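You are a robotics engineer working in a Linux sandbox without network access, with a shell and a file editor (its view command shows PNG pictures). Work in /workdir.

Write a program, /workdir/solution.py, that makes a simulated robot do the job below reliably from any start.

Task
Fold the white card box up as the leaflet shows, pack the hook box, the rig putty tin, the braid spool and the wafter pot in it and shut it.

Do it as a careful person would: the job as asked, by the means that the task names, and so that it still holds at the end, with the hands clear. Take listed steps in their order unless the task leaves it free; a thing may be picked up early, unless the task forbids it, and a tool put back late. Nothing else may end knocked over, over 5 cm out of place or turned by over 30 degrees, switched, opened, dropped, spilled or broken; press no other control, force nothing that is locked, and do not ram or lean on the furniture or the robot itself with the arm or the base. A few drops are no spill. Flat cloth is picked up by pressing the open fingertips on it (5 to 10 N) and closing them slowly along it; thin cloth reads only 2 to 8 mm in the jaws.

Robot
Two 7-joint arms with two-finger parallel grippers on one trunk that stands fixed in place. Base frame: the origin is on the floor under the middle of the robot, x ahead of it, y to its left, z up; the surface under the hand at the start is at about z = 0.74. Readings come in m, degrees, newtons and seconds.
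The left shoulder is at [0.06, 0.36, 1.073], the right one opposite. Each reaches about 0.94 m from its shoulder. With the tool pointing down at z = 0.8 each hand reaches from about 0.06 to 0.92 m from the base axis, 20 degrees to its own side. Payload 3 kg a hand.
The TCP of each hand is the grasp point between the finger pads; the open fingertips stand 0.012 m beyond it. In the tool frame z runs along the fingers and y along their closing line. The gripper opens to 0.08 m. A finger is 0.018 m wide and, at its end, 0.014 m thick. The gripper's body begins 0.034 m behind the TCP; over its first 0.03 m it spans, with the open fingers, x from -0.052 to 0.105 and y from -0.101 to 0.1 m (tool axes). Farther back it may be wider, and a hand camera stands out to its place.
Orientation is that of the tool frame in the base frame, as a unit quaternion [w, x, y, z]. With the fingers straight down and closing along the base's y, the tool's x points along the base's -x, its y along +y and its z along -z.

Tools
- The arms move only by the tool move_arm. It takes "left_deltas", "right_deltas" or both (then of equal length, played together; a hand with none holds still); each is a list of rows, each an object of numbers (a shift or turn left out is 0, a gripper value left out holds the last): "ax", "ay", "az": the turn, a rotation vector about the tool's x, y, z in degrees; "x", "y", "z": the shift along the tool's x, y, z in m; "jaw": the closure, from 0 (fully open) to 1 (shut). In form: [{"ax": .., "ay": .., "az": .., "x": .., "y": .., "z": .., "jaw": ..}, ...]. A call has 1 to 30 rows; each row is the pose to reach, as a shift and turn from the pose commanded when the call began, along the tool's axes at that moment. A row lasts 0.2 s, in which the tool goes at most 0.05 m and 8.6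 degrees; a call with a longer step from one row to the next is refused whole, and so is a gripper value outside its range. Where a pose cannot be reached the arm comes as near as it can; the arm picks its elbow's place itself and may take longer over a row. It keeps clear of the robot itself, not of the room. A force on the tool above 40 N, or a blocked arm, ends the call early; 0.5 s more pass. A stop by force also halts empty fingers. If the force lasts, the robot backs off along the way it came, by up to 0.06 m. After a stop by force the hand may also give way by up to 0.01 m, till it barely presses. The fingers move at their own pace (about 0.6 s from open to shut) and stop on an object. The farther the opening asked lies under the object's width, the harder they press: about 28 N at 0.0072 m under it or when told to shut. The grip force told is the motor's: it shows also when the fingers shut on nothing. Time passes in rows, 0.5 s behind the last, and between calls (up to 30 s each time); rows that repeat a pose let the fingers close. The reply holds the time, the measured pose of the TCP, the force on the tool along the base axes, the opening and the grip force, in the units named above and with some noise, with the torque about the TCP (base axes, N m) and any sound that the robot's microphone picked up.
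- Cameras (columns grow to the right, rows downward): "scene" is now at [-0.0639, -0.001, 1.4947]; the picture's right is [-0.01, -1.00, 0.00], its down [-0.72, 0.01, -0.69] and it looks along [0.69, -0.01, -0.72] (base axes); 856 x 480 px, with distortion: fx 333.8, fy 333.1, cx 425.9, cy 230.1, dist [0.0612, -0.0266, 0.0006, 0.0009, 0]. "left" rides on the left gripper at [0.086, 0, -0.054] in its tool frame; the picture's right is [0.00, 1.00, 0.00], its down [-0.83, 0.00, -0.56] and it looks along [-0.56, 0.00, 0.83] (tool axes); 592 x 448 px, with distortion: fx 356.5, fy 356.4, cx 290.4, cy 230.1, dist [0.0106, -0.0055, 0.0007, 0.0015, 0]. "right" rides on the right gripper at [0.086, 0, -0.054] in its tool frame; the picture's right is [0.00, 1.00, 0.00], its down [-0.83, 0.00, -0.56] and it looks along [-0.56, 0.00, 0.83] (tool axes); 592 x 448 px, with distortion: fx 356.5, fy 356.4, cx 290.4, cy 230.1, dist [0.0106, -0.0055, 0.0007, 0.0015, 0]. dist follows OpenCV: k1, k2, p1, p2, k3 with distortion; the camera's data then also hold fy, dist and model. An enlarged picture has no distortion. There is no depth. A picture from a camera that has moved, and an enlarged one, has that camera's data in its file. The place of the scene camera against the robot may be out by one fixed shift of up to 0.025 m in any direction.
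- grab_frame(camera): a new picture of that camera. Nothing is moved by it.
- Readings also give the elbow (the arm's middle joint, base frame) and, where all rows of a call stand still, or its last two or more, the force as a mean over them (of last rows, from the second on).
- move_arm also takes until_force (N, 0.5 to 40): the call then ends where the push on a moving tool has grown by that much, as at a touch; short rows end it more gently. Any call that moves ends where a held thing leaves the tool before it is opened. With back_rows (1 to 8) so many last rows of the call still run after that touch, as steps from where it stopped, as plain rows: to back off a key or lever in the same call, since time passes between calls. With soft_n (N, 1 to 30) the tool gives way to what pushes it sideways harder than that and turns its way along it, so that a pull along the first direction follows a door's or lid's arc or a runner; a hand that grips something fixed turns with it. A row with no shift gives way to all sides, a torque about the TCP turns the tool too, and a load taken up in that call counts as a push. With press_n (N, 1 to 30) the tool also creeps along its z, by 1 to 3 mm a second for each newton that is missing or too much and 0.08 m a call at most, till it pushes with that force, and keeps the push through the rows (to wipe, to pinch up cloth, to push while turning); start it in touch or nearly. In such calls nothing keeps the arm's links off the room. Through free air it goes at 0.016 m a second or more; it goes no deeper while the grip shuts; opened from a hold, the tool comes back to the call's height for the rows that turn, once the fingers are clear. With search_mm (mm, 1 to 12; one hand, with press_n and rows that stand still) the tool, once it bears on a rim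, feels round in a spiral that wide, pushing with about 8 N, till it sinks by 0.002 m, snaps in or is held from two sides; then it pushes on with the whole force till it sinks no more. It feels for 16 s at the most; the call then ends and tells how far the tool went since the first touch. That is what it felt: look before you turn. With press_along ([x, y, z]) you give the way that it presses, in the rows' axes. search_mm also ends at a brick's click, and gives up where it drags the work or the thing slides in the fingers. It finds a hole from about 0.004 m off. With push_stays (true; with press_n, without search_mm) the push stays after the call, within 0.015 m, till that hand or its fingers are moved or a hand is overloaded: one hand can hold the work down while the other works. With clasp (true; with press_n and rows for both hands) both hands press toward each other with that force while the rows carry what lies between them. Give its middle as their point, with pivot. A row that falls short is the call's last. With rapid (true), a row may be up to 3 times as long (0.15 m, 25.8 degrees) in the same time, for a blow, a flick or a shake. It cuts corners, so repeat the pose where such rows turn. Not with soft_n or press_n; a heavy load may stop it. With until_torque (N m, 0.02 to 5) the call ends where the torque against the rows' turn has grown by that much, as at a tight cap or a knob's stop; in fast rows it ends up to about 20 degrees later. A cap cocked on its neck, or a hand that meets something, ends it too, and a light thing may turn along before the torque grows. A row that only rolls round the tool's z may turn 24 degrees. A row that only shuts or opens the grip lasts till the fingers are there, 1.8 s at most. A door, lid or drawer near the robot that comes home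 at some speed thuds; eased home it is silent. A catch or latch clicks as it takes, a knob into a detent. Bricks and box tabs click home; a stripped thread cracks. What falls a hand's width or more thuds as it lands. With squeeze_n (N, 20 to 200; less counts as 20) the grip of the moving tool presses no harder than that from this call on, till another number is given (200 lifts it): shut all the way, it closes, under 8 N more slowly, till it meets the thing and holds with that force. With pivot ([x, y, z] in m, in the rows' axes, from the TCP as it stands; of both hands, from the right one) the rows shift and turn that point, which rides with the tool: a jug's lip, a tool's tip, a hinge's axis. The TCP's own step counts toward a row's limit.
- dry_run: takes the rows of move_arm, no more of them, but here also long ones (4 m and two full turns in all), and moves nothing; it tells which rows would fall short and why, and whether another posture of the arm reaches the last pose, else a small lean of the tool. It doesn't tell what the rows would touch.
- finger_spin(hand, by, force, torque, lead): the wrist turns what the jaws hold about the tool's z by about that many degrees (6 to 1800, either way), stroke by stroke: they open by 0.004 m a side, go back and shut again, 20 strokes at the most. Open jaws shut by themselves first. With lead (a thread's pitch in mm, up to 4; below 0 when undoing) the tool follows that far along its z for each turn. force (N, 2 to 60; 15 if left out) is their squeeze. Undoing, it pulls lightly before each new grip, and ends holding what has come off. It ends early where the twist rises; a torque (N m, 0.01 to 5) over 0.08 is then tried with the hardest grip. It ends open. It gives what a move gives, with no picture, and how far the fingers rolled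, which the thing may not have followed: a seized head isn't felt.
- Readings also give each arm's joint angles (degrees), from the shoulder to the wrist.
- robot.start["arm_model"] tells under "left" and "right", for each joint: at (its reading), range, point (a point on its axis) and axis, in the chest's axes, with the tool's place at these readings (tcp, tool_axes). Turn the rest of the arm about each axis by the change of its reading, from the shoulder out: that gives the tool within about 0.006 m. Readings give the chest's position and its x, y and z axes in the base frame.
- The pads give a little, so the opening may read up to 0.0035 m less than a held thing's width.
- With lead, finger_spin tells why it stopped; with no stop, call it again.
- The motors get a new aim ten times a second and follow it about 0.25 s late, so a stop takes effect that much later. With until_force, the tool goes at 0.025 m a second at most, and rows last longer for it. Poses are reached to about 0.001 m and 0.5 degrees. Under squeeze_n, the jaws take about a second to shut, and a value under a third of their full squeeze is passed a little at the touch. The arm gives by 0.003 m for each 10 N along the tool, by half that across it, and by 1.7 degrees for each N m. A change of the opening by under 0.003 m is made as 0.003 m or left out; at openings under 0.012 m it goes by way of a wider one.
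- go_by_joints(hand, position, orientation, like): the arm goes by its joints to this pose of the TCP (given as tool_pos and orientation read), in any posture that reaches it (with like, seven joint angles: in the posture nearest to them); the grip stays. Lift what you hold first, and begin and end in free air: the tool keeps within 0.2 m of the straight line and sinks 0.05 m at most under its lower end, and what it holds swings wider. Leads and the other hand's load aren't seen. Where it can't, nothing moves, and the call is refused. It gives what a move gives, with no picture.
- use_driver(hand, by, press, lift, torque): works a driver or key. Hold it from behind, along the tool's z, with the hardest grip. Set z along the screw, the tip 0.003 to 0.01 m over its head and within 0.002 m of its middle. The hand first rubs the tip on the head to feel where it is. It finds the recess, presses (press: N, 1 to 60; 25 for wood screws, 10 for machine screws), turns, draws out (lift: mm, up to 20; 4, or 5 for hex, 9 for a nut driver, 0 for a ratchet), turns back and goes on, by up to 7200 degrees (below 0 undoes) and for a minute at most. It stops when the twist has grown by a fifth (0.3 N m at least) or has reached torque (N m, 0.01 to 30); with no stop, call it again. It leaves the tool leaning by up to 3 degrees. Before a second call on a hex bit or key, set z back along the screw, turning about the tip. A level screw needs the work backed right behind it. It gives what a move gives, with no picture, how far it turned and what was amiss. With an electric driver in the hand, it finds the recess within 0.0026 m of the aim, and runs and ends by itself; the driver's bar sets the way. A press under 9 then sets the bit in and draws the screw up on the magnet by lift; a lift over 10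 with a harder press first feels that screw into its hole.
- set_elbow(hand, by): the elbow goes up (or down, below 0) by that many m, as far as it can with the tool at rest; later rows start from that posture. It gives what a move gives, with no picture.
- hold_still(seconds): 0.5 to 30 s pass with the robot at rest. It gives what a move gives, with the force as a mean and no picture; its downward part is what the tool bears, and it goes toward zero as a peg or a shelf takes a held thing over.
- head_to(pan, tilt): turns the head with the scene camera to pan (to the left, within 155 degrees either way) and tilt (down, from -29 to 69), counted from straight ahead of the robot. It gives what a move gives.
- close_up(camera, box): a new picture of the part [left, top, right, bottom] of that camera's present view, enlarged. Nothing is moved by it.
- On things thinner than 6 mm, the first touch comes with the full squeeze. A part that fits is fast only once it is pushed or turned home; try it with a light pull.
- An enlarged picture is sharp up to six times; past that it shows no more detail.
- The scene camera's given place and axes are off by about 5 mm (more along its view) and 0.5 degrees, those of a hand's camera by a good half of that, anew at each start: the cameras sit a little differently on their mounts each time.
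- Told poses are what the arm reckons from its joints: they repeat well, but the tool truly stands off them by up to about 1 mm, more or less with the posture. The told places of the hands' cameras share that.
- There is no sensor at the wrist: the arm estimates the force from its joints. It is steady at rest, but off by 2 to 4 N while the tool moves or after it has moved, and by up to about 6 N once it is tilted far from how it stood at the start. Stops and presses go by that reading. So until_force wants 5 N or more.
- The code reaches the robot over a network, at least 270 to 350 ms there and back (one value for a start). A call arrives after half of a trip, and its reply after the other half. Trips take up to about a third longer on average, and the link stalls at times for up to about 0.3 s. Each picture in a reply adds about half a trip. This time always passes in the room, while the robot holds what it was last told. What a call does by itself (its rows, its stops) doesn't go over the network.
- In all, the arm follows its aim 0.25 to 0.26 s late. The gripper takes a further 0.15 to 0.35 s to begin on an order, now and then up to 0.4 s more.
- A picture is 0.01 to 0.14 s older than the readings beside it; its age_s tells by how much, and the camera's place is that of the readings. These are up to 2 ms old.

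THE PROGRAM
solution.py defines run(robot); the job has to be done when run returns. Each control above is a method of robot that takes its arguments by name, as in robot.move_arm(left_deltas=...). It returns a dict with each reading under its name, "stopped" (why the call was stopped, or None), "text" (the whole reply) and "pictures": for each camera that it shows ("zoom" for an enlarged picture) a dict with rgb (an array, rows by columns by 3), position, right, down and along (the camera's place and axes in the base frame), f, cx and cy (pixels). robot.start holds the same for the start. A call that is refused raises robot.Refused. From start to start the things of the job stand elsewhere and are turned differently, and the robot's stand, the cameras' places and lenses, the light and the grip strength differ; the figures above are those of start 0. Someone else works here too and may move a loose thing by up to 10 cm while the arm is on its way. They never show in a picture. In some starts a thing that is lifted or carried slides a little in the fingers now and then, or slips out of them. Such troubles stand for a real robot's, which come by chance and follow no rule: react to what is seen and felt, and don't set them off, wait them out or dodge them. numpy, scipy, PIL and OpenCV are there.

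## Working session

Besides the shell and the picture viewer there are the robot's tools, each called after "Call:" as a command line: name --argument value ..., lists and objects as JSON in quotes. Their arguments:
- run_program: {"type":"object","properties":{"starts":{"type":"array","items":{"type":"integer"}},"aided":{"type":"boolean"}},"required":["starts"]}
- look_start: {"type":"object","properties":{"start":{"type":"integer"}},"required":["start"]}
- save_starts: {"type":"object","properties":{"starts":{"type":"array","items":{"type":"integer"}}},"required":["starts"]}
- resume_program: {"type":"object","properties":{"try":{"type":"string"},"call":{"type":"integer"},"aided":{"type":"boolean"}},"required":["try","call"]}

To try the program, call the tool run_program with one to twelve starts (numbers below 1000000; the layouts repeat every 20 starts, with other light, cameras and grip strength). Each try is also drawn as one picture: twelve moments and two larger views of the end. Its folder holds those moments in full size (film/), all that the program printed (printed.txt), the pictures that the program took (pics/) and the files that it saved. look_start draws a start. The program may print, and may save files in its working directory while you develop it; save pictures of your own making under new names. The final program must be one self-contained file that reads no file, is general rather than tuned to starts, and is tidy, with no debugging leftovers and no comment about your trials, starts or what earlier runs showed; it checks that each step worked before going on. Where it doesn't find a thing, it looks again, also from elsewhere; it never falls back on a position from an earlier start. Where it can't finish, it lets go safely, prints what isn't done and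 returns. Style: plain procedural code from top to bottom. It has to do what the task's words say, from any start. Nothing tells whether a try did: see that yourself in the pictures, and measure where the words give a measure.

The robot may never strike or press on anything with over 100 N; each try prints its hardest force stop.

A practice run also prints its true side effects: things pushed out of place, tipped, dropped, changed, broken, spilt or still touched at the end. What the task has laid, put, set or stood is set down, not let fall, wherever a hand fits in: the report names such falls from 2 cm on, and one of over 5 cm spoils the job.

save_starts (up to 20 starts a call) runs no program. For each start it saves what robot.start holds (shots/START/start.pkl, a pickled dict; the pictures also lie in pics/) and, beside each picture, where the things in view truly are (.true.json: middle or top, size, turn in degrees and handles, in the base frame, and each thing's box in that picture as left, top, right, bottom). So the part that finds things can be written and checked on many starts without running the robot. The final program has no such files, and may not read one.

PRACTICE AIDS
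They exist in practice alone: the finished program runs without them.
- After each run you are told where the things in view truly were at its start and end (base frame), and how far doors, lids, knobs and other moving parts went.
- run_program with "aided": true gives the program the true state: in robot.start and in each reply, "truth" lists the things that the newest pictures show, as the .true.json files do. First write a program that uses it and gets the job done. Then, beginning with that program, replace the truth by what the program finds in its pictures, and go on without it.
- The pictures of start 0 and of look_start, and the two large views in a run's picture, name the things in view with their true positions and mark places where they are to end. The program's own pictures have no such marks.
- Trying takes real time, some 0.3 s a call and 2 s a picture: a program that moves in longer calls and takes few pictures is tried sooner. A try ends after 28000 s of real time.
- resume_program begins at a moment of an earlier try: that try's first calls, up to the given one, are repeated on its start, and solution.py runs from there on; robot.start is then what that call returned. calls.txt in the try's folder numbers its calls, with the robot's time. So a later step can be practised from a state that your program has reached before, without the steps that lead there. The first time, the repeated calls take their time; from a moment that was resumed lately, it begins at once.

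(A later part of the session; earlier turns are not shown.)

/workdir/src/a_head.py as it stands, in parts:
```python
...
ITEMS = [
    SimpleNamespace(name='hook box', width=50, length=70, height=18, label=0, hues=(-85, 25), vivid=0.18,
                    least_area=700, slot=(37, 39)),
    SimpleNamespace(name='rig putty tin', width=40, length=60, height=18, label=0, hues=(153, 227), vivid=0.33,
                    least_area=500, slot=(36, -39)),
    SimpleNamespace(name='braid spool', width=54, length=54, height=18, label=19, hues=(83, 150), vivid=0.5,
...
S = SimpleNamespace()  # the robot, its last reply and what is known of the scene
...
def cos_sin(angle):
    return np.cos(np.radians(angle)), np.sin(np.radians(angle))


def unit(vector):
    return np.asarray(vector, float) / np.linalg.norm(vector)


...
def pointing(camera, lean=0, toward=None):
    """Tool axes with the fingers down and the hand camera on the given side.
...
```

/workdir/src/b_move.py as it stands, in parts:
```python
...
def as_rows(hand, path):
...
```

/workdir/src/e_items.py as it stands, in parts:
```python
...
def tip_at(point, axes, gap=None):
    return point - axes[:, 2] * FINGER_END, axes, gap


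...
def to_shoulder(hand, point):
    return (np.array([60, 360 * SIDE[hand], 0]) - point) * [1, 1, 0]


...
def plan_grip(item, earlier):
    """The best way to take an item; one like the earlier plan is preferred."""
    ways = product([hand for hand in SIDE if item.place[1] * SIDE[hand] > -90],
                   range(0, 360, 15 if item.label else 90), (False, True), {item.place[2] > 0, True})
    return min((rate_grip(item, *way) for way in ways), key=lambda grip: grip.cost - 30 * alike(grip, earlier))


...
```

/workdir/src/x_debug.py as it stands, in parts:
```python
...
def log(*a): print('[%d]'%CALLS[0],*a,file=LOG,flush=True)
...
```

Call:
run_program --starts '[136,120,124,133]' --aided false

```text
start 136: the program ran to its end; ended at 978 s after 376 calls; force stops 1, the hardest at 40 N; side effects: none; picture: runs/093_start136/film.png
truly, at the start (base frame, m): white card box middle [0.523, -0.208, 0.741], turned -5.0 degrees; hook box middle [0.757, -0.577, 0.749], turned -162.0 degrees; white card box inside top [0.523, -0.206, 0.743], turned -5.0 degrees; rig putty tin middle [0.667, -0.593, 0.749], turned 2.0 degrees; braid spool middle [0.593, 0.272, 0.749], turned -84.0 degrees; wafter pot middle [0.745, 0.114, 0.753], turned -108.0 degrees; white card box inner wall middle [0.507, -0.385, 0.741], turned to -0.0 degrees (shut 90.0, open 0.0); white card box wall top middle [0.509, -0.356, 0.741], turned to -0.0 degrees (shut 90.0, open 0.0); white card box front wall middle [0.512, -0.326, 0.741], turned to -0.0 degrees (shut 90.0, open 0.0); white card box left front ear middle [0.39, -0.314, 0.741], turned to -0.0 degrees (shut 90.0, open 0.0); white card box right front ear middle [0.635, -0.336, 0.741], turned to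 -0.0 degrees (shut 90.0, open 0.0); white card box left side middle [0.4, -0.197, 0.741], turned to 0.0 degrees (shut 90.0, open 0.0); white card box left lid wing middle [0.432, 0.036, 0.741], turned to 0.0 degrees (shut 90.0, open 0.0); white card box left back ear middle [0.411, -0.08, 0.741], turned to 0.0 degrees (shut 90.0, open 0.0); white card box lid middle [0.544, 0.022, 0.741], turned to 0.0 degrees (shut 90.0, open 0.0); white card box right side middle [0.645, -0.219, 0.741], turned to 0.0 degrees (shut 90.0, open 0.0)
truly, at the end (base frame, m): white card box middle [0.492, -0.014, 0.741], turned 0.0 degrees; hook box middle [0.457, 0.023, 0.752], turned 180.0 degrees; white card box inside top [0.492, -0.013, 0.743], turned 0.0 degrees; rig putty tin middle [0.458, -0.053, 0.752], turned -1.0 degrees; braid spool middle [0.529, -0.051, 0.752], turned -56.0 degrees; wafter pot middle [0.53, 0.027, 0.756], turned -124.0 degrees; white card box wall top middle [0.492, -0.103, 0.795], turned to 80.4 degrees (shut 90.0, open 0.0); white card box front wall middle [0.492, -0.106, 0.768], turned to 89.5 degrees (shut 90.0, open 0.0); white card box inner wall middle [0.492, -0.099, 0.77], turned to 98.8 degrees (shut 90.0, open 0.0); white card box right front ear middle [0.56, -0.103, 0.768], turned to 89.6 degrees (shut 90.0, open 0.0); white card box lid flap middle [0.492, -0.095, 0.767], turned to 85.9 degrees (shut 90.0, open 0.0); white card box left front ear middle [0.425, -0.103, 0.768], turned to 89.6 degrees (shut 90.0, open 0.0); white card box back wall middle [0.492, 0.078, 0.768], turned to 87.7 degrees (shut 90.0, open 0.0); white card box right back ear middle [0.56, 0.074, 0.768], turned to 89.5 degrees (shut 90.0, open 0.0); white card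 box left back ear middle [0.425, 0.074, 0.768], turned to 89.7 degrees (shut 90.0, open 0.0); white card box lid middle [0.492, -0.007, 0.792], turned to 93.9 degrees (shut 90.0, open 0.0)
truly, parts that move: white card box inner wall turns from 90 (shut) to 0 (open) degrees: -0 at the start, -0 to 109.8 on the way, 98.8 at the end; white card box wall top turns from 90 (shut) to 0 (open) degrees: -0 at the start, -0.1 to 80.4 on the way, 80.4 at the end; white card box front wall turns from 90 (shut) to 0 (open) degrees: -0 at the start, -1.3 to 91.2 on the way, 89.5 at the end; white card box left front ear turns from 90 (shut) to 0 (open) degrees: -0 at the start, -48.5 to 146.1 on the way, 89.6 at the end; white card box right front ear turns from 90 (shut) to 0 (open) degrees: -0 at the start, -28 to 146.7 on the way, 89.6 at the end; white card box left side turns from 90 (shut) to 0 (open) degrees: 0 at the start, 0 to 152 on the way, 88.8 at the end; white card box left lid wing turns from 90 (shut) to 0 (open) degrees: 0 at the start, 0 to 162.2 on the way, 96 at the end; white card box left back ear turns from 90 (shut) to 0 (open) degrees: 0 at the start, -48.5 to 145.9 on the way, 89.7 at the end
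Backing off: stopped in row 4 (left hand): the held thing left the tool; the commanded pose is now the measured one
The box is folded, packed and shut.

start 120: the program ran to its end; ended at 1092 s after 434 calls; force stops 0; side effects: none; picture: runs/093_start120/film.png
truly, at the start (base frame, m): white card box middle [0.614, 0.031, 0.741], turned 167.0 degrees; hook box middle [0.766, -0.426, 0.749], turned 150.0 degrees; white card box inside top [0.614, 0.029, 0.743], turned 167.0 degrees; rig putty tin middle [0.815, -0.316, 0.749], turned 7.0 degrees; braid spool middle [0.492, 0.287, 0.749], turned -140.0 degrees; wafter pot middle [0.818, 0.241, 0.753], turned 23.0 degrees; white card box lid middle [0.561, -0.194, 0.741], turned to 0.0 degrees (shut 90.0, open 0.0); white card box right lid wing middle [0.45, -0.172, 0.741], turned to 0.0 degrees (shut 90.0, open 0.0); white card box lid flap middle [0.536, -0.3, 0.741], turned to 0.0 degrees (shut 90.0, open 0.0); white card box back wall middle [0.587, -0.084, 0.741], turned to -0.0 degrees (shut 90.0, open 0.0); white card box left lid wing middle [0.67, -0.223, 0.741], turned to 0.0 degrees (shut 90.0, open 0.0); white card box inner wall middle [0.655, 0.204, 0.741], turned to -0.0 degrees (shut 90.0, open 0.0); white card box wall top middle [0.648, 0.175, 0.741], turned to -0.0 degrees (shut 90.0, open 0.0); white card box right back ear middle [0.467, -0.055, 0.741], turned to 0.0 degrees (shut 90.0, open 0.0); white card box front wall middle [0.641, 0.146, 0.741], turned to -0.0 degrees (shut 90.0, open 0.0); white card box right front ear middle [0.521, 0.173, 0.741], turned to -0.0 degrees (shut 90.0, open 0.0)
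truly, at the end (base frame, m): white card box middle [0.492, -0.001, 0.741], turned -180.0 degrees; hook box middle [0.456, -0.043, 0.752], turned -179.0 degrees; white card box inside top [0.492, -0.003, 0.743], turned -180.0 degrees; rig putty tin middle [0.456, 0.035, 0.752], turned 0.0 degrees; braid spool middle [0.527, 0.037, 0.752], turned -154.0 degrees; wafter pot middle [0.908, 0.254, 0.753], turned 22.0 degrees; white card box lid flap middle [0.493, -0.289, 0.875], turned to 62.2 degrees (shut 90.0, open 0.0); white card box lid middle [0.493, -0.214, 0.81], turned to -0.7 degrees (shut 90.0, open 0.0); white card box left lid wing middle [0.584, -0.207, 0.83], turned to 93.2 degrees (shut 90.0, open 0.0); white card box right lid wing middle [0.403, -0.207, 0.83], turned to 95.2 degrees (shut 90.0, open 0.0); white card box wall top middle [0.492, 0.087, 0.795], turned to 81.0 degrees (shut 90.0, open 0.0); white card box back wall middle [0.493, -0.116, 0.755], turned to 29.9 degrees (shut 90.0, open 0.0); white card box front wall middle [0.492, 0.091, 0.768], turned to 89.5 degrees (shut 90.0, open 0.0); white card box inner wall middle [0.492, 0.084, 0.769], turned to 98.1 degrees (shut 90.0, open 0.0); white card box left back ear middle [0.56, -0.091, 0.768], turned to 86.0 degrees (shut 90.0, open 0.0); white card box left front ear middle [0.559, 0.088, 0.768], turned to 89.6 degrees (shut 90.0, open 0.0)
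truly, parts that move: white card box lid turns from 90 (shut) to 0 (open) degrees: 0 at the start, -0.7 to 11.8 on the way, -0.7 at the end; white card box right lid wing turns from 90 (shut) to 0 (open) degrees: 0 at the start, 0 to 160.7 on the way, 95.2 at the end; white card box lid flap turns from 90 (shut) to 0 (open) degrees: 0 at the start, 0 to 107.3 on the way, 62.2 at the end; white card box back wall turns from 90 (shut) to 0 (open) degrees: -0 at the start, -0.2 to 29.9 on the way, 29.9 at the end; white card box left lid wing turns from 90 (shut) to 0 (open) degrees: 0 at the start, 0 to 157.6 on the way, 93.2 at the end; white card box inner wall turns from 90 (shut) to 0 (open) degrees: -0 at the start, -0 to 110.4 on the way, 98.1 at the end; white card box wall top turns from 90 (shut) to 0 (open) degrees: -0 at the start, -0.1 to 81 on the way, 81 at the end; white card box right back ear turns from 90 (shut) to 0 (open) degrees: 0 at the start, -44.6 to 146.2 on the way, 85.6 at the end
Backing off: the left hand fell short of its aim
Backing off: the left hand fell short of its aim
Backing off: the left hand fell short of its aim
Backing off: the left hand fell short of its aim
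Backing off: the left hand fell short of its aim
Backing off: the left hand fell short of its aim
Backing off: the left hand fell short of its aim
Backing off: could not pack the wafter pot
Not done: packing the items, shutting the lid.

start 124: the program ran to its end; ended at 974 s after 368 calls; force stops 0; side effects: none; picture: runs/093_start124/film.png
truly, at the start (base frame, m): white card box middle [0.563, -0.162, 0.741], turned 1.0 degrees; hook box middle [0.651, -0.429, 0.749], turned -10.0 degrees; white card box inside top [0.563, -0.16, 0.743], turned 1.0 degrees; rig putty tin middle [0.507, -0.491, 0.749], turned -117.0 degrees; braid spool middle [0.824, 0.278, 0.749], turned -41.0 degrees; wafter pot middle [0.517, 0.285, 0.753], turned -91.0 degrees; white card box left front ear middle [0.443, -0.282, 0.741], turned to -0.0 degrees (shut 90.0, open 0.0); white card box inner wall middle [0.567, -0.339, 0.741], turned to -0.0 degrees (shut 90.0, open 0.0); white card box left lid wing middle [0.446, 0.071, 0.741], turned to 0.0 degrees (shut 90.0, open 0.0); white card box wall top middle [0.566, -0.31, 0.741], turned to -0.0 degrees (shut 90.0, open 0.0); white card box front wall middle [0.566, -0.28, 0.741], turned to -0.0 degrees (shut 90.0, open 0.0); white card box left back ear middle [0.438, -0.047, 0.741], turned to 0.0 degrees (shut 90.0, open 0.0); white card box lid middle [0.559, 0.07, 0.741], turned to 0.0 degrees (shut 90.0, open 0.0); white card box left side middle [0.44, -0.164, 0.741], turned to 0.0 degrees (shut 90.0, open 0.0); white card box back wall middle [0.561, -0.043, 0.741], turned to -0.0 degrees (shut 90.0, open 0.0); white card box lid flap middle [0.557, 0.178, 0.741], turned to 0.0 degrees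 (shut 90.0, open 0.0)
truly, at the end (base frame, m): white card box middle [0.494, -0.007, 0.741], turned 0.0 degrees; hook box middle [0.457, 0.031, 0.752], turned 0.0 degrees; white card box inside top [0.494, -0.005, 0.743], turned 0.0 degrees; rig putty tin middle [0.458, -0.045, 0.752], turned -180.0 degrees; braid spool middle [0.529, -0.043, 0.752], turned -57.0 degrees; wafter pot middle [0.53, 0.033, 0.756], turned -106.0 degrees; white card box wall top middle [0.493, -0.096, 0.795], turned to 83.3 degrees (shut 90.0, open 0.0); white card box front wall middle [0.493, -0.099, 0.768], turned to 89.5 degrees (shut 90.0, open 0.0); white card box inner wall middle [0.493, -0.092, 0.769], turned to 95.9 degrees (shut 90.0, open 0.0); white card box right front ear middle [0.56, -0.096, 0.768], turned to 89.6 degrees (shut 90.0, open 0.0); white card box lid flap middle [0.493, -0.087, 0.766], turned to 85.4 degrees (shut 90.0, open 0.0); white card box left front ear middle [0.426, -0.095, 0.768], turned to 89.6 degrees (shut 90.0, open 0.0); white card box back wall middle [0.494, 0.085, 0.768], turned to 87.8 degrees (shut 90.0, open 0.0); white card box right back ear middle [0.561, 0.081, 0.768], turned to 89.5 degrees (shut 90.0, open 0.0); white card box left back ear middle [0.427, 0.082, 0.768], turned to 89.6 degrees (shut 90.0, open 0.0); white card box lid middle [0.494, 0.0, 0.791], turned to 94.4 degrees (shut 90.0, open 0.0)
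truly, parts that move: white card box left front ear turns from 90 (shut) to 0 (open) degrees: -0 at the start, -47.7 to 146.1 on the way, 89.6 at the end; white card box inner wall turns from 90 (shut) to 0 (open) degrees: -0 at the start, -0 to 114.8 on the way, 95.9 at the end; white card box left lid wing turns from 90 (shut) to 0 (open) degrees: 0 at the start, 0 to 161.3 on the way, 95.4 at the end; white card box wall top turns from 90 (shut) to 0 (open) degrees: -0 at the start, -0.1 to 83.4 on the way, 83.3 at the end; white card box front wall turns from 90 (shut) to 0 (open) degrees: -0 at the start, -0.2 to 91.4 on the way, 89.5 at the end; white card box left back ear turns from 90 (shut) to 0 (open) degrees: 0 at the start, -47.6 to 146.1 on the way, 89.6 at the end; white card box lid turns from 90 (shut) to 0 (open) degrees: 0 at the start, -0.7 to 94.4 on the way, 94.4 at the end; white card box left side turns from 90 (shut) to 0 (open) degrees: 0 at the start, 0 to 151.7 on the way, 88.9 at the end
The box is folded, packed and shut.

start 133: the program ran to its end; ended at 959 s after 376 calls; force stops 0; side effects: none; picture: runs/093_start133/film.png
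truly, at the start (base frame, m): white card box middle [0.563, -0.065, 0.741], turned -156.0 degrees; hook box middle [0.464, -0.297, 0.749], turned 154.0 degrees; white card box inside top [0.563, -0.066, 0.743], turned -156.0 degrees; rig putty tin middle [0.821, -0.458, 0.749], turned -109.0 degrees; braid spool middle [0.735, 0.207, 0.749], turned 156.0 degrees; wafter pot middle [0.579, 0.294, 0.753], turned 160.0 degrees; white card box right lid wing middle [0.555, -0.325, 0.741], turned to 0.0 degrees (shut 90.0, open 0.0); white card box lid middle [0.657, -0.276, 0.741], turned to 0.0 degrees (shut 90.0, open 0.0); white card box left front ear middle [0.627, 0.093, 0.741], turned to -0.0 degrees (shut 90.0, open 0.0); white card box back wall middle [0.611, -0.173, 0.741], turned to -0.0 degrees (shut 90.0, open 0.0); white card box right back ear middle [0.498, -0.222, 0.741], turned to 0.0 degrees (shut 90.0, open 0.0); white card box lid flap middle [0.701, -0.375, 0.741], turned to 0.0 degrees (shut 90.0, open 0.0); white card box left lid wing middle [0.761, -0.233, 0.741], turned to 0.0 degrees (shut 90.0, open 0.0); white card box inner wall middle [0.49, 0.097, 0.741], turned to -0.0 degrees (shut 90.0, open 0.0); white card box wall top middle [0.502, 0.071, 0.741], turned to -0.0 degrees (shut 90.0, open 0.0); white card box left back ear middle [0.723, -0.122, 0.741], turned to 0.0 degrees (shut 90.0, open 0.0)
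truly, at the end (base frame, m): white card box middle [0.49, 0.015, 0.741], turned -180.0 degrees; hook box middle [0.454, -0.029, 0.752], turned -180.0 degrees; rig putty tin middle [0.454, 0.053, 0.752], turned -179.0 degrees; braid spool middle [0.525, 0.054, 0.752], turned 141.0 degrees; wafter pot middle [0.526, -0.024, 0.756], turned 146.0 degrees; white card box wall top middle [0.489, 0.103, 0.795], turned to 81.7 degrees (shut 90.0, open 0.0); white card box front wall middle [0.489, 0.107, 0.768], turned to 89.5 degrees (shut 90.0, open 0.0); white card box inner wall middle [0.489, 0.099, 0.769], turned to 97.4 degrees (shut 90.0, open 0.0); white card box lid flap middle [0.49, 0.095, 0.767], turned to 85.7 degrees (shut 90.0, open 0.0); white card box back wall middle [0.49, -0.078, 0.768], turned to 87.8 degrees (shut 90.0, open 0.0); white card box left back ear middle [0.557, -0.073, 0.768], turned to 89.5 degrees (shut 90.0, open 0.0); white card box right back ear middle [0.423, -0.074, 0.768], turned to 89.6 degrees (shut 90.0, open 0.0); white card box lid middle [0.49, 0.008, 0.792], turned to 94.2 degrees (shut 90.0, open 0.0); white card box left side middle [0.586, 0.015, 0.768], turned to 89.9 degrees (shut 90.0, open 0.0); white card box left lid wing middle [0.581, 0.011, 0.771], turned to 92.7 degrees (shut 90.0, open 0.0); white card box right side middle [0.393, 0.014, 0.768], turned to 89.6 degrees (shut 90.0, open 0.0)
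truly, parts that move: white card box right lid wing turns from 90 (shut) to 0 (open) degrees: 0 at the start, 0 to 161.4 on the way, 95.5 at the end; white card box lid turns from 90 (shut) to 0 (open) degrees: 0 at the start, 0 to 94.2 on the way, 94.2 at the end; white card box left front ear turns from 90 (shut) to 0 (open) degrees: -0 at the start, -34 to 146.5 on the way, 89.6 at the end; white card box back wall turns from 90 (shut) to 0 (open) degrees: -0 at the start, -1.4 to 90.5 on the way, 87.8 at the end; white card box right back ear turns from 90 (shut) to 0 (open) degrees: 0 at the start, -45.1 to 146 on the way, 89.6 at the end; white card box lid flap turns from 90 (shut) to 0 (open) degrees: 0 at the start, 0 to 106.7 on the way, 85.7 at the end; white card box left lid wing turns from 90 (shut) to 0 (open) degrees: 0 at the start, 0 to 157.7 on the way, 92.7 at the end; white card box inner wall turns from 90 (shut) to 0 (open) degrees: -0 at the start, -0 to 110.4 on the way, 97.4 at the end
Backing off: stopped in row 8 (right hand): the held thing left the tool; the commanded pose is now the measured one
The box is folded, packed and shut.
```

```bash
cd /workdir; grep -nE "wafter|TROUBLE|TEXT|pick_up" runs/093_start120/log.txt | cut -c1-220 | tail -50; tail -60 runs/093_start120/calls.txt | cut -c1-200 | head -30
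```

```text
192:[310]   set_gap<pick_up F [  -6. -335.    7.] F[ 0. -3.  3.] o52  
202:[324] item stays_put left wafter pot (array([816.5, 244. ,   0. ]), 0) err 
203:[325]   pick_up<put_in F [-327. -241.   34.] F[ 0. -1.  2.] o80  
204:[326] item stays_put left wafter pot None err 
205:[333] item hunt scene wafter pot (array([903.4, 256. ,   0. ]), 0) err 
206:[336] item stays_put left wafter pot (array([908.2, 256. ,   0. ]), 0) err 
207:[337]   pick_up<put_in F [-416. -253.   34.] F[ 1. -1.  2.] o80  
208:[338] item stays_put left wafter pot (array([908.2, 256. ,   0. ]), 0) err 
209:[339] TEXT left hand out of reach, approached as far as the arm can: row 2 (row 2: joint 2, 7 at its end (1 is at the sho
210:[339]   pick_up<put_in F [-416. -253.   30.] F[ 1. -2.  3.] o80  
211:[339] TROUBLE the left hand fell short of its aim
215:[348] item stays_put left wafter pot (array([908.2, 256. ,   0. ]), 0) err 
216:[351] item stays_put left wafter pot (array([908.2, 255. ,   0. ]), 0) err 
217:[352]   pick_up<put_in F [-416. -252.   34.] F[ 2. -1.  1.] o80  
218:[353] item stays_put left wafter pot (array([908.2, 255. ,   0. ]), 0) err 
219:[354] TEXT left hand out of reach, approached as far as the arm can: row 2 (row 2: joint 2, 7 at its end (1 is at the sho
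220:[354]   pick_up<put_in F [-416. -251.   30.] F[ 0. -1.  2.] o80  
221:[354] TROUBLE the left hand fell short of its aim
225:[363] item stays_put left wafter pot (array([908.2, 256. ,   0. ]), 0) err 
226:[366] item stays_put left wafter pot (array([907.2, 255. ,   0. ]), 0) err 
227:[367] TEXT left hand out of reach, approached as far as the arm can: row 1 (row 1: joint 2, 7 at its end (1 is at the sho
228:[367]   pick_up<put_in F [-417. -252.   77.] F[-1. -0.  0.] o80  
229:[367] TROUBLE the left hand fell short of its aim
233:[376] item stays_put left wafter pot (array([907.2, 256. ,   0. ]), 0) err 
234:[379] item stays_put left wafter pot (array([908.2, 256. ,   0. ]), 0) err 
235:[380]   pick_up<put_in F [-417. -252.   34.] F[-0. -1.  1.] o80  
236:[381] item stays_put left wafter pot (array([908.2, 255. ,   0. ]), 0) err 
237:[382] TEXT left hand out of reach, approached as far as the arm can: row 2 (row 2: joint 2, 7 at its end (1 is at the sho
238:[382]   pick_up<put_in F [-416. -253.   30.] F[-1. -1.  3.] o80  
239:[382] TROUBLE the left hand fell short of its aim
243:[391] item stays_put left wafter pot (array([908.2, 256. ,   0. ]), 0) err 
244:[394] item stays_put left wafter pot (array([908.2, 255. ,   0. ]), 0) err 
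245:[395]   pick_up<put_in F [-417. -252.   34.] F[ 0. -2.  4.] o80  
246:[396] item stays_put left wafter pot (array([908.2, 255. ,   0. ]), 0) err 
247:[397] TEXT left hand out of reach, approached as far as the arm can: row 2 (row 2: joint 2, 7 at its end (1 is at the sho
248:[397]   pick_up<put_in F [-416. -251.   30.] F[-0. -1.  2.] o80  
249:[397] TROUBLE the left hand fell short of its aim
253:[406] item stays_put left wafter pot (array([907.2, 256. ,   0. ]), 0) err 
254:[409] item stays_put left wafter pot (array([908.2, 255. ,   0. ]), 0) err 
255:[410]   pick_up<put_in F [-416. -251.   34.] F[ 1. -2.  2.] o80  
256:[411] item stays_put left wafter pot (array([908.2, 255. ,   0. ]), 0) err 
257:[412] TEXT left hand out of reach, approached as far as the arm can: row 2 (row 2: joint 2, 7 at its end (1 is at the sho
258:[412]   pick_up<put_in F [-416. -251.   30.] F[-0. -0.  2.] o80  
259:[412] TROUBLE the left hand fell short of its aim
263:[421] item stays_put left wafter pot (array([908.2, 256. ,   0. ]), 0) err 
264:[424] item stays_put left wafter pot (array([907.2, 256. ,   0. ]), 0) err 
265:[425] TEXT left hand out of reach, approached as far as the arm can: row 1 (row 1: joint 2, 7 at its end (1 is at the sho
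266:[425]   pick_up<put_in F [-417. -252.   78.] F[-1.  0.  2.] o80  
267:[425] TROUBLE the left hand fell short of its aim
271:[431] TROUBLE could not pack the wafter pot
375 959.9 s move_arm
376 960.3 s grab_frame
377 963.2 s move_arm
378 967.6 s move_arm
379 967.9 s grab_frame
380 971.2 s move_arm
381 971.5 s grab_frame
382 973.0 s move_arm
383 974.8 s move_arm
384 976.4 s move_arm
385 982.1 s move_arm
386 983.1 s go_by_joints
387 984.2 s go_by_joints
388 984.5 s close_up
389 989.9 s move_arm
390 994.3 s move_arm
391 994.6 s grab_frame
392 998.3 s move_arm
393 1003.5 s move_arm
394 1003.8 s grab_frame
395 1007.1 s move_arm
396 1007.4 s grab_frame
397 1008.8 s move_arm
398 1010.7 s move_arm
399 1012.3 s move_arm
400 1017.9 s move_arm
401 1019.0 s go_by_joints
402 1020.0 s go_by_joints
403 1020.3 s close_up
404 1025.5 s move_arm
```

View /workdir/runs/093_start120/film.png

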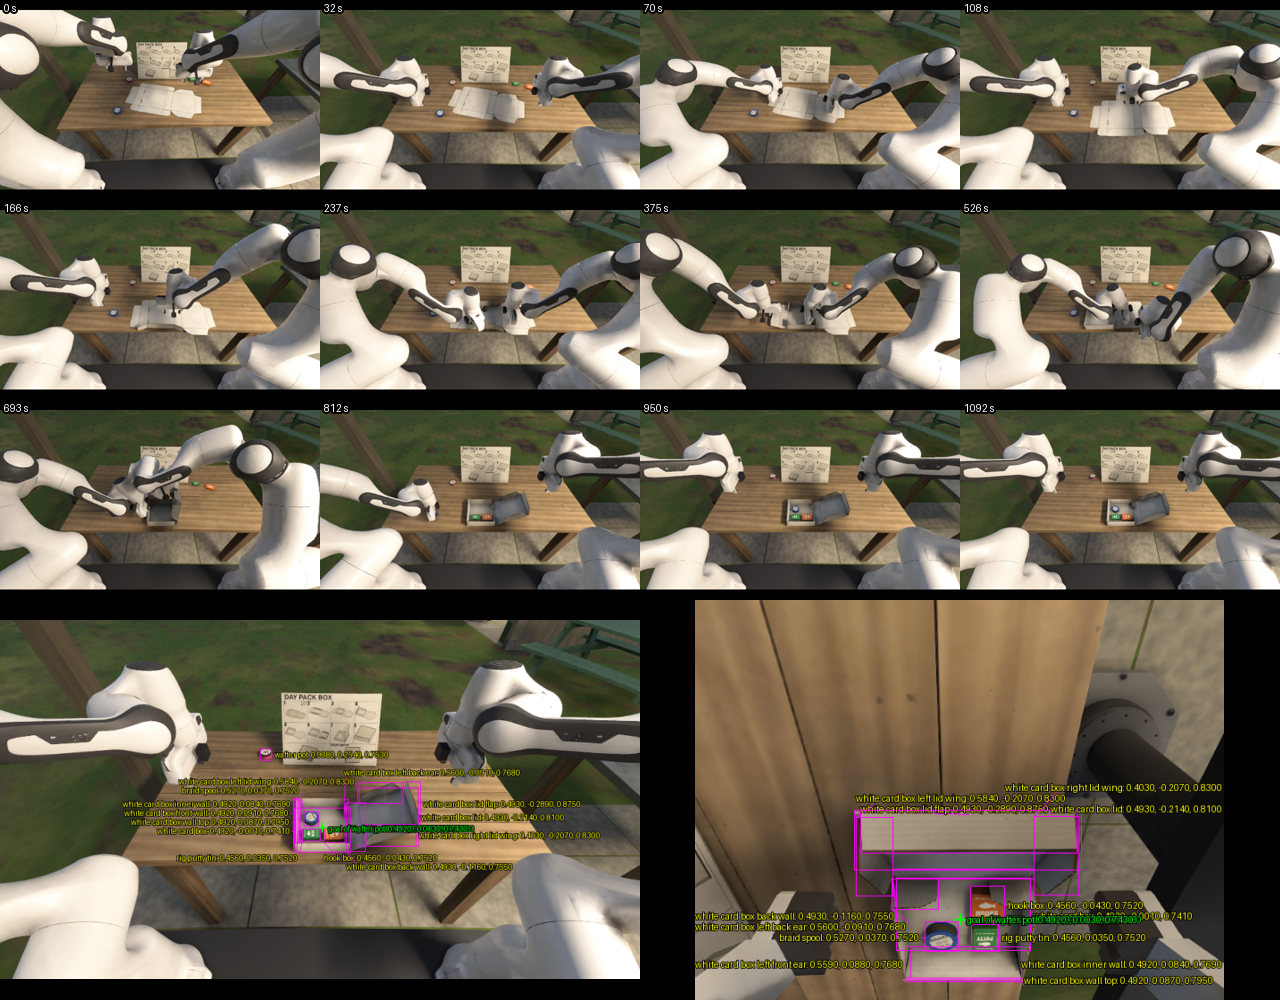

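```bash
cd /workdir/src; cat res.py; sed -n 318,342p ../runs/093_start120/calls.txt; python3 res.py 093_start120 322 <<'E'
def main():
    import time
    item=ITEMS[3]; hand='left'
    log(S.aim[hand][0], S.reply['left_joint angles'])
    log(S.robot.start.keys())
    item.place=np.array([908.,256,0])
    g=plan_grip(item,None); log('plan',g)
    t=time.time()
    for turn in range(-90,181,30):
        for lean in (0,10,20,30,40):
            camera=np.array([*cos_sin(turn),0]); back=to_shoulder(hand,item.place)
            axes=pointing(camera,lean,toward=unit(back))
            way=[(np.append(item.place[:2],272),axes,None),tip_at(item.place+85*Z,axes),tip_at(item.place+7*Z,axes)]
            r=S.robot.dry_run(left_deltas=as_rows(hand,way))
            log(turn,lean,{k:v for k,v in r.items() if k!='pictures'})
    log('real',time.time()-t)
E
```

```text
# res.py run call script.py : solution.py that resumes with the state at that call
import sys,pickle,base64,os,glob
run,call=sys.argv[1],int(sys.argv[2]); d='/workdir/runs/%s/'%run
if os.path.exists(d+'states.pkl'):
    st=pickle.load(open(d+'states.pkl','rb')); k=max(c for c in st if c<=call); b=st[k]
else:
    k=max(int(f[-7:-4]) for f in glob.glob(d+"state_*.pkl") if int(f[-7:-4])<=call); b=pickle.dumps(pickle.load(open(d+"state_%03d.pkl"%k,'rb'))[:2])
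print('state of call',k)
src=''.join(open('/workdir/src/'+f+'.py').read() for f in 'a_head b_move c_model d_see e_items f_fold g_run x_debug'.split())
src+='\nRESUME=(%d,%r)\n'%(call,base64.b64encode(b).decode())+sys.stdin.read()
compile(src,'s','exec'); open('/workdir/solution.py','w').write(src)
318 828.6 s move_arm
319 830.2 s go_by_joints
320 831.2 s go_by_joints
321 831.5 s close_up
322 835.4 s move_arm
323 839.8 s move_arm
324 840.1 s grab_frame
325 843.2 s move_arm
326 843.6 s grab_frame
327 847.8 s move_arm
328 848.9 s go_by_joints
329 850.9 s move_arm
330 851.2 s close_up
331 854.8 s move_arm
332 856.6 s go_by_joints
333 858.5 s go_by_joints
334 863.6 s move_arm
335 868.0 s move_arm
336 868.3 s grab_frame
337 871.6 s move_arm
338 872.0 s grab_frame
339 873.4 s move_arm
340 875.2 s move_arm
341 876.8 s move_arm
342 882.5 s move_arm
state of call 322
```

Call:
resume_program --try "093_start120" --call 322 --aided true

```text
start 120: the program ran to its end; ended at 852 s after 51 calls; force stops 0; side effects: none; picture: runs/094_start120/film.png
truly, at the start (base frame, m): white card box middle [0.614, 0.031, 0.741], turned 167.0 degrees; hook box middle [0.766, -0.426, 0.749], turned 150.0 degrees; white card box inside top [0.614, 0.029, 0.743], turned 167.0 degrees; rig putty tin middle [0.815, -0.316, 0.749], turned 7.0 degrees; braid spool middle [0.492, 0.287, 0.749], turned -140.0 degrees; wafter pot middle [0.818, 0.241, 0.753], turned 23.0 degrees; white card box lid middle [0.561, -0.194, 0.741], turned to 0.0 degrees (shut 90.0, open 0.0); white card box right lid wing middle [0.45, -0.172, 0.741], turned to 0.0 degrees (shut 90.0, open 0.0); white card box lid flap middle [0.536, -0.3, 0.741], turned to 0.0 degrees (shut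 90.0, open 0.0); white card box back wall middle [0.587, -0.084, 0.741], turned to -0.0 degrees (shut 90.0, open 0.0); white card box left lid wing middle [0.67, -0.223, 0.741], turned to 0.0 degrees (shut 90.0, open 0.0); white card box inner wall middle [0.655, 0.204, 0.741], turned to -0.0 degrees (shut 90.0, open 0.0); white card box wall top middle [0.648, 0.175, 0.741], turned to -0.0 degrees (shut 90.0, open 0.0); white card box right back ear middle [0.467, -0.055, 0.741], turned to 0.0 degrees (shut 90.0, open 0.0); white card box front wall middle [0.641, 0.146, 0.741], turned to -0.0 degrees (shut 90.0, open 0.0); white card box right front ear middle [0.521, 0.173, 0.741], turned to -0.0 degrees (shut 90.0, open 0.0)
truly, at the end (base frame, m): white card box middle [0.492, -0.001, 0.741], turned -180.0 degrees; hook box middle [0.456, -0.043, 0.752], turned -179.0 degrees; white card box inside top [0.492, -0.003, 0.743], turned -180.0 degrees; rig putty tin middle [0.456, 0.035, 0.752], turned 0.0 degrees; braid spool middle [0.527, 0.037, 0.752], turned -154.0 degrees; wafter pot middle [0.818, 0.241, 0.753], turned 23.0 degrees; white card box lid flap middle [0.493, -0.289, 0.875], turned to 62.2 degrees (shut 90.0, open 0.0); white card box lid middle [0.493, -0.214, 0.81], turned to -0.7 degrees (shut 90.0, open 0.0); white card box left lid wing middle [0.584, -0.207, 0.83], turned to 93.2 degrees (shut 90.0, open 0.0); white card box right lid wing middle [0.403, -0.207, 0.83], turned to 95.2 degrees (shut 90.0, open 0.0); white card box back wall middle [0.493, -0.116, 0.755], turned to 29.9 degrees (shut 90.0, open 0.0); leaflet middle [0.936, -0.044, 0.873], turned -92.0 degrees; white card box left back ear middle [0.56, -0.091, 0.768], turned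 to 86.0 degrees (shut 90.0, open 0.0); white card box right back ear middle [0.425, -0.092, 0.769], turned to 85.6 degrees (shut 90.0, open 0.0); white card box left front ear middle [0.559, 0.088, 0.768], turned to 89.6 degrees (shut 90.0, open 0.0); white card box left side middle [0.589, -0.001, 0.768], turned to 89.9 degrees (shut 90.0, open 0.0)
truly, parts that move: white card box lid turns from 90 (shut) to 0 (open) degrees: 0 at the start, -0.7 to 11.8 on the way, -0.7 at the end; white card box right lid wing turns from 90 (shut) to 0 (open) degrees: 0 at the start, 0 to 160.7 on the way, 95.2 at the end; white card box lid flap turns from 90 (shut) to 0 (open) degrees: 0 at the start, 0 to 107.3 on the way, 62.2 at the end; white card box back wall turns from 90 (shut) to 0 (open) degrees: -0 at the start, -0.2 to 29.9 on the way, 29.9 at the end; white card box left lid wing turns from 90 (shut) to 0 (open) degrees: 0 at the start, 0 to 157.6 on the way, 93.2 at the end; white card box inner wall turns from 90 (shut) to 0 (open) degrees: -0 at the start, -0 to 110.4 on the way, 98.1 at the end; white card box wall top turns from 90 (shut) to 0 (open) degrees: -0 at the start, -0.1 to 81 on the way, 81 at the end; white card box right back ear turns from 90 (shut) to 0 (open) degrees: 0 at the start, -44.6 to 146.2 on the way, 85.6 at the end
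```

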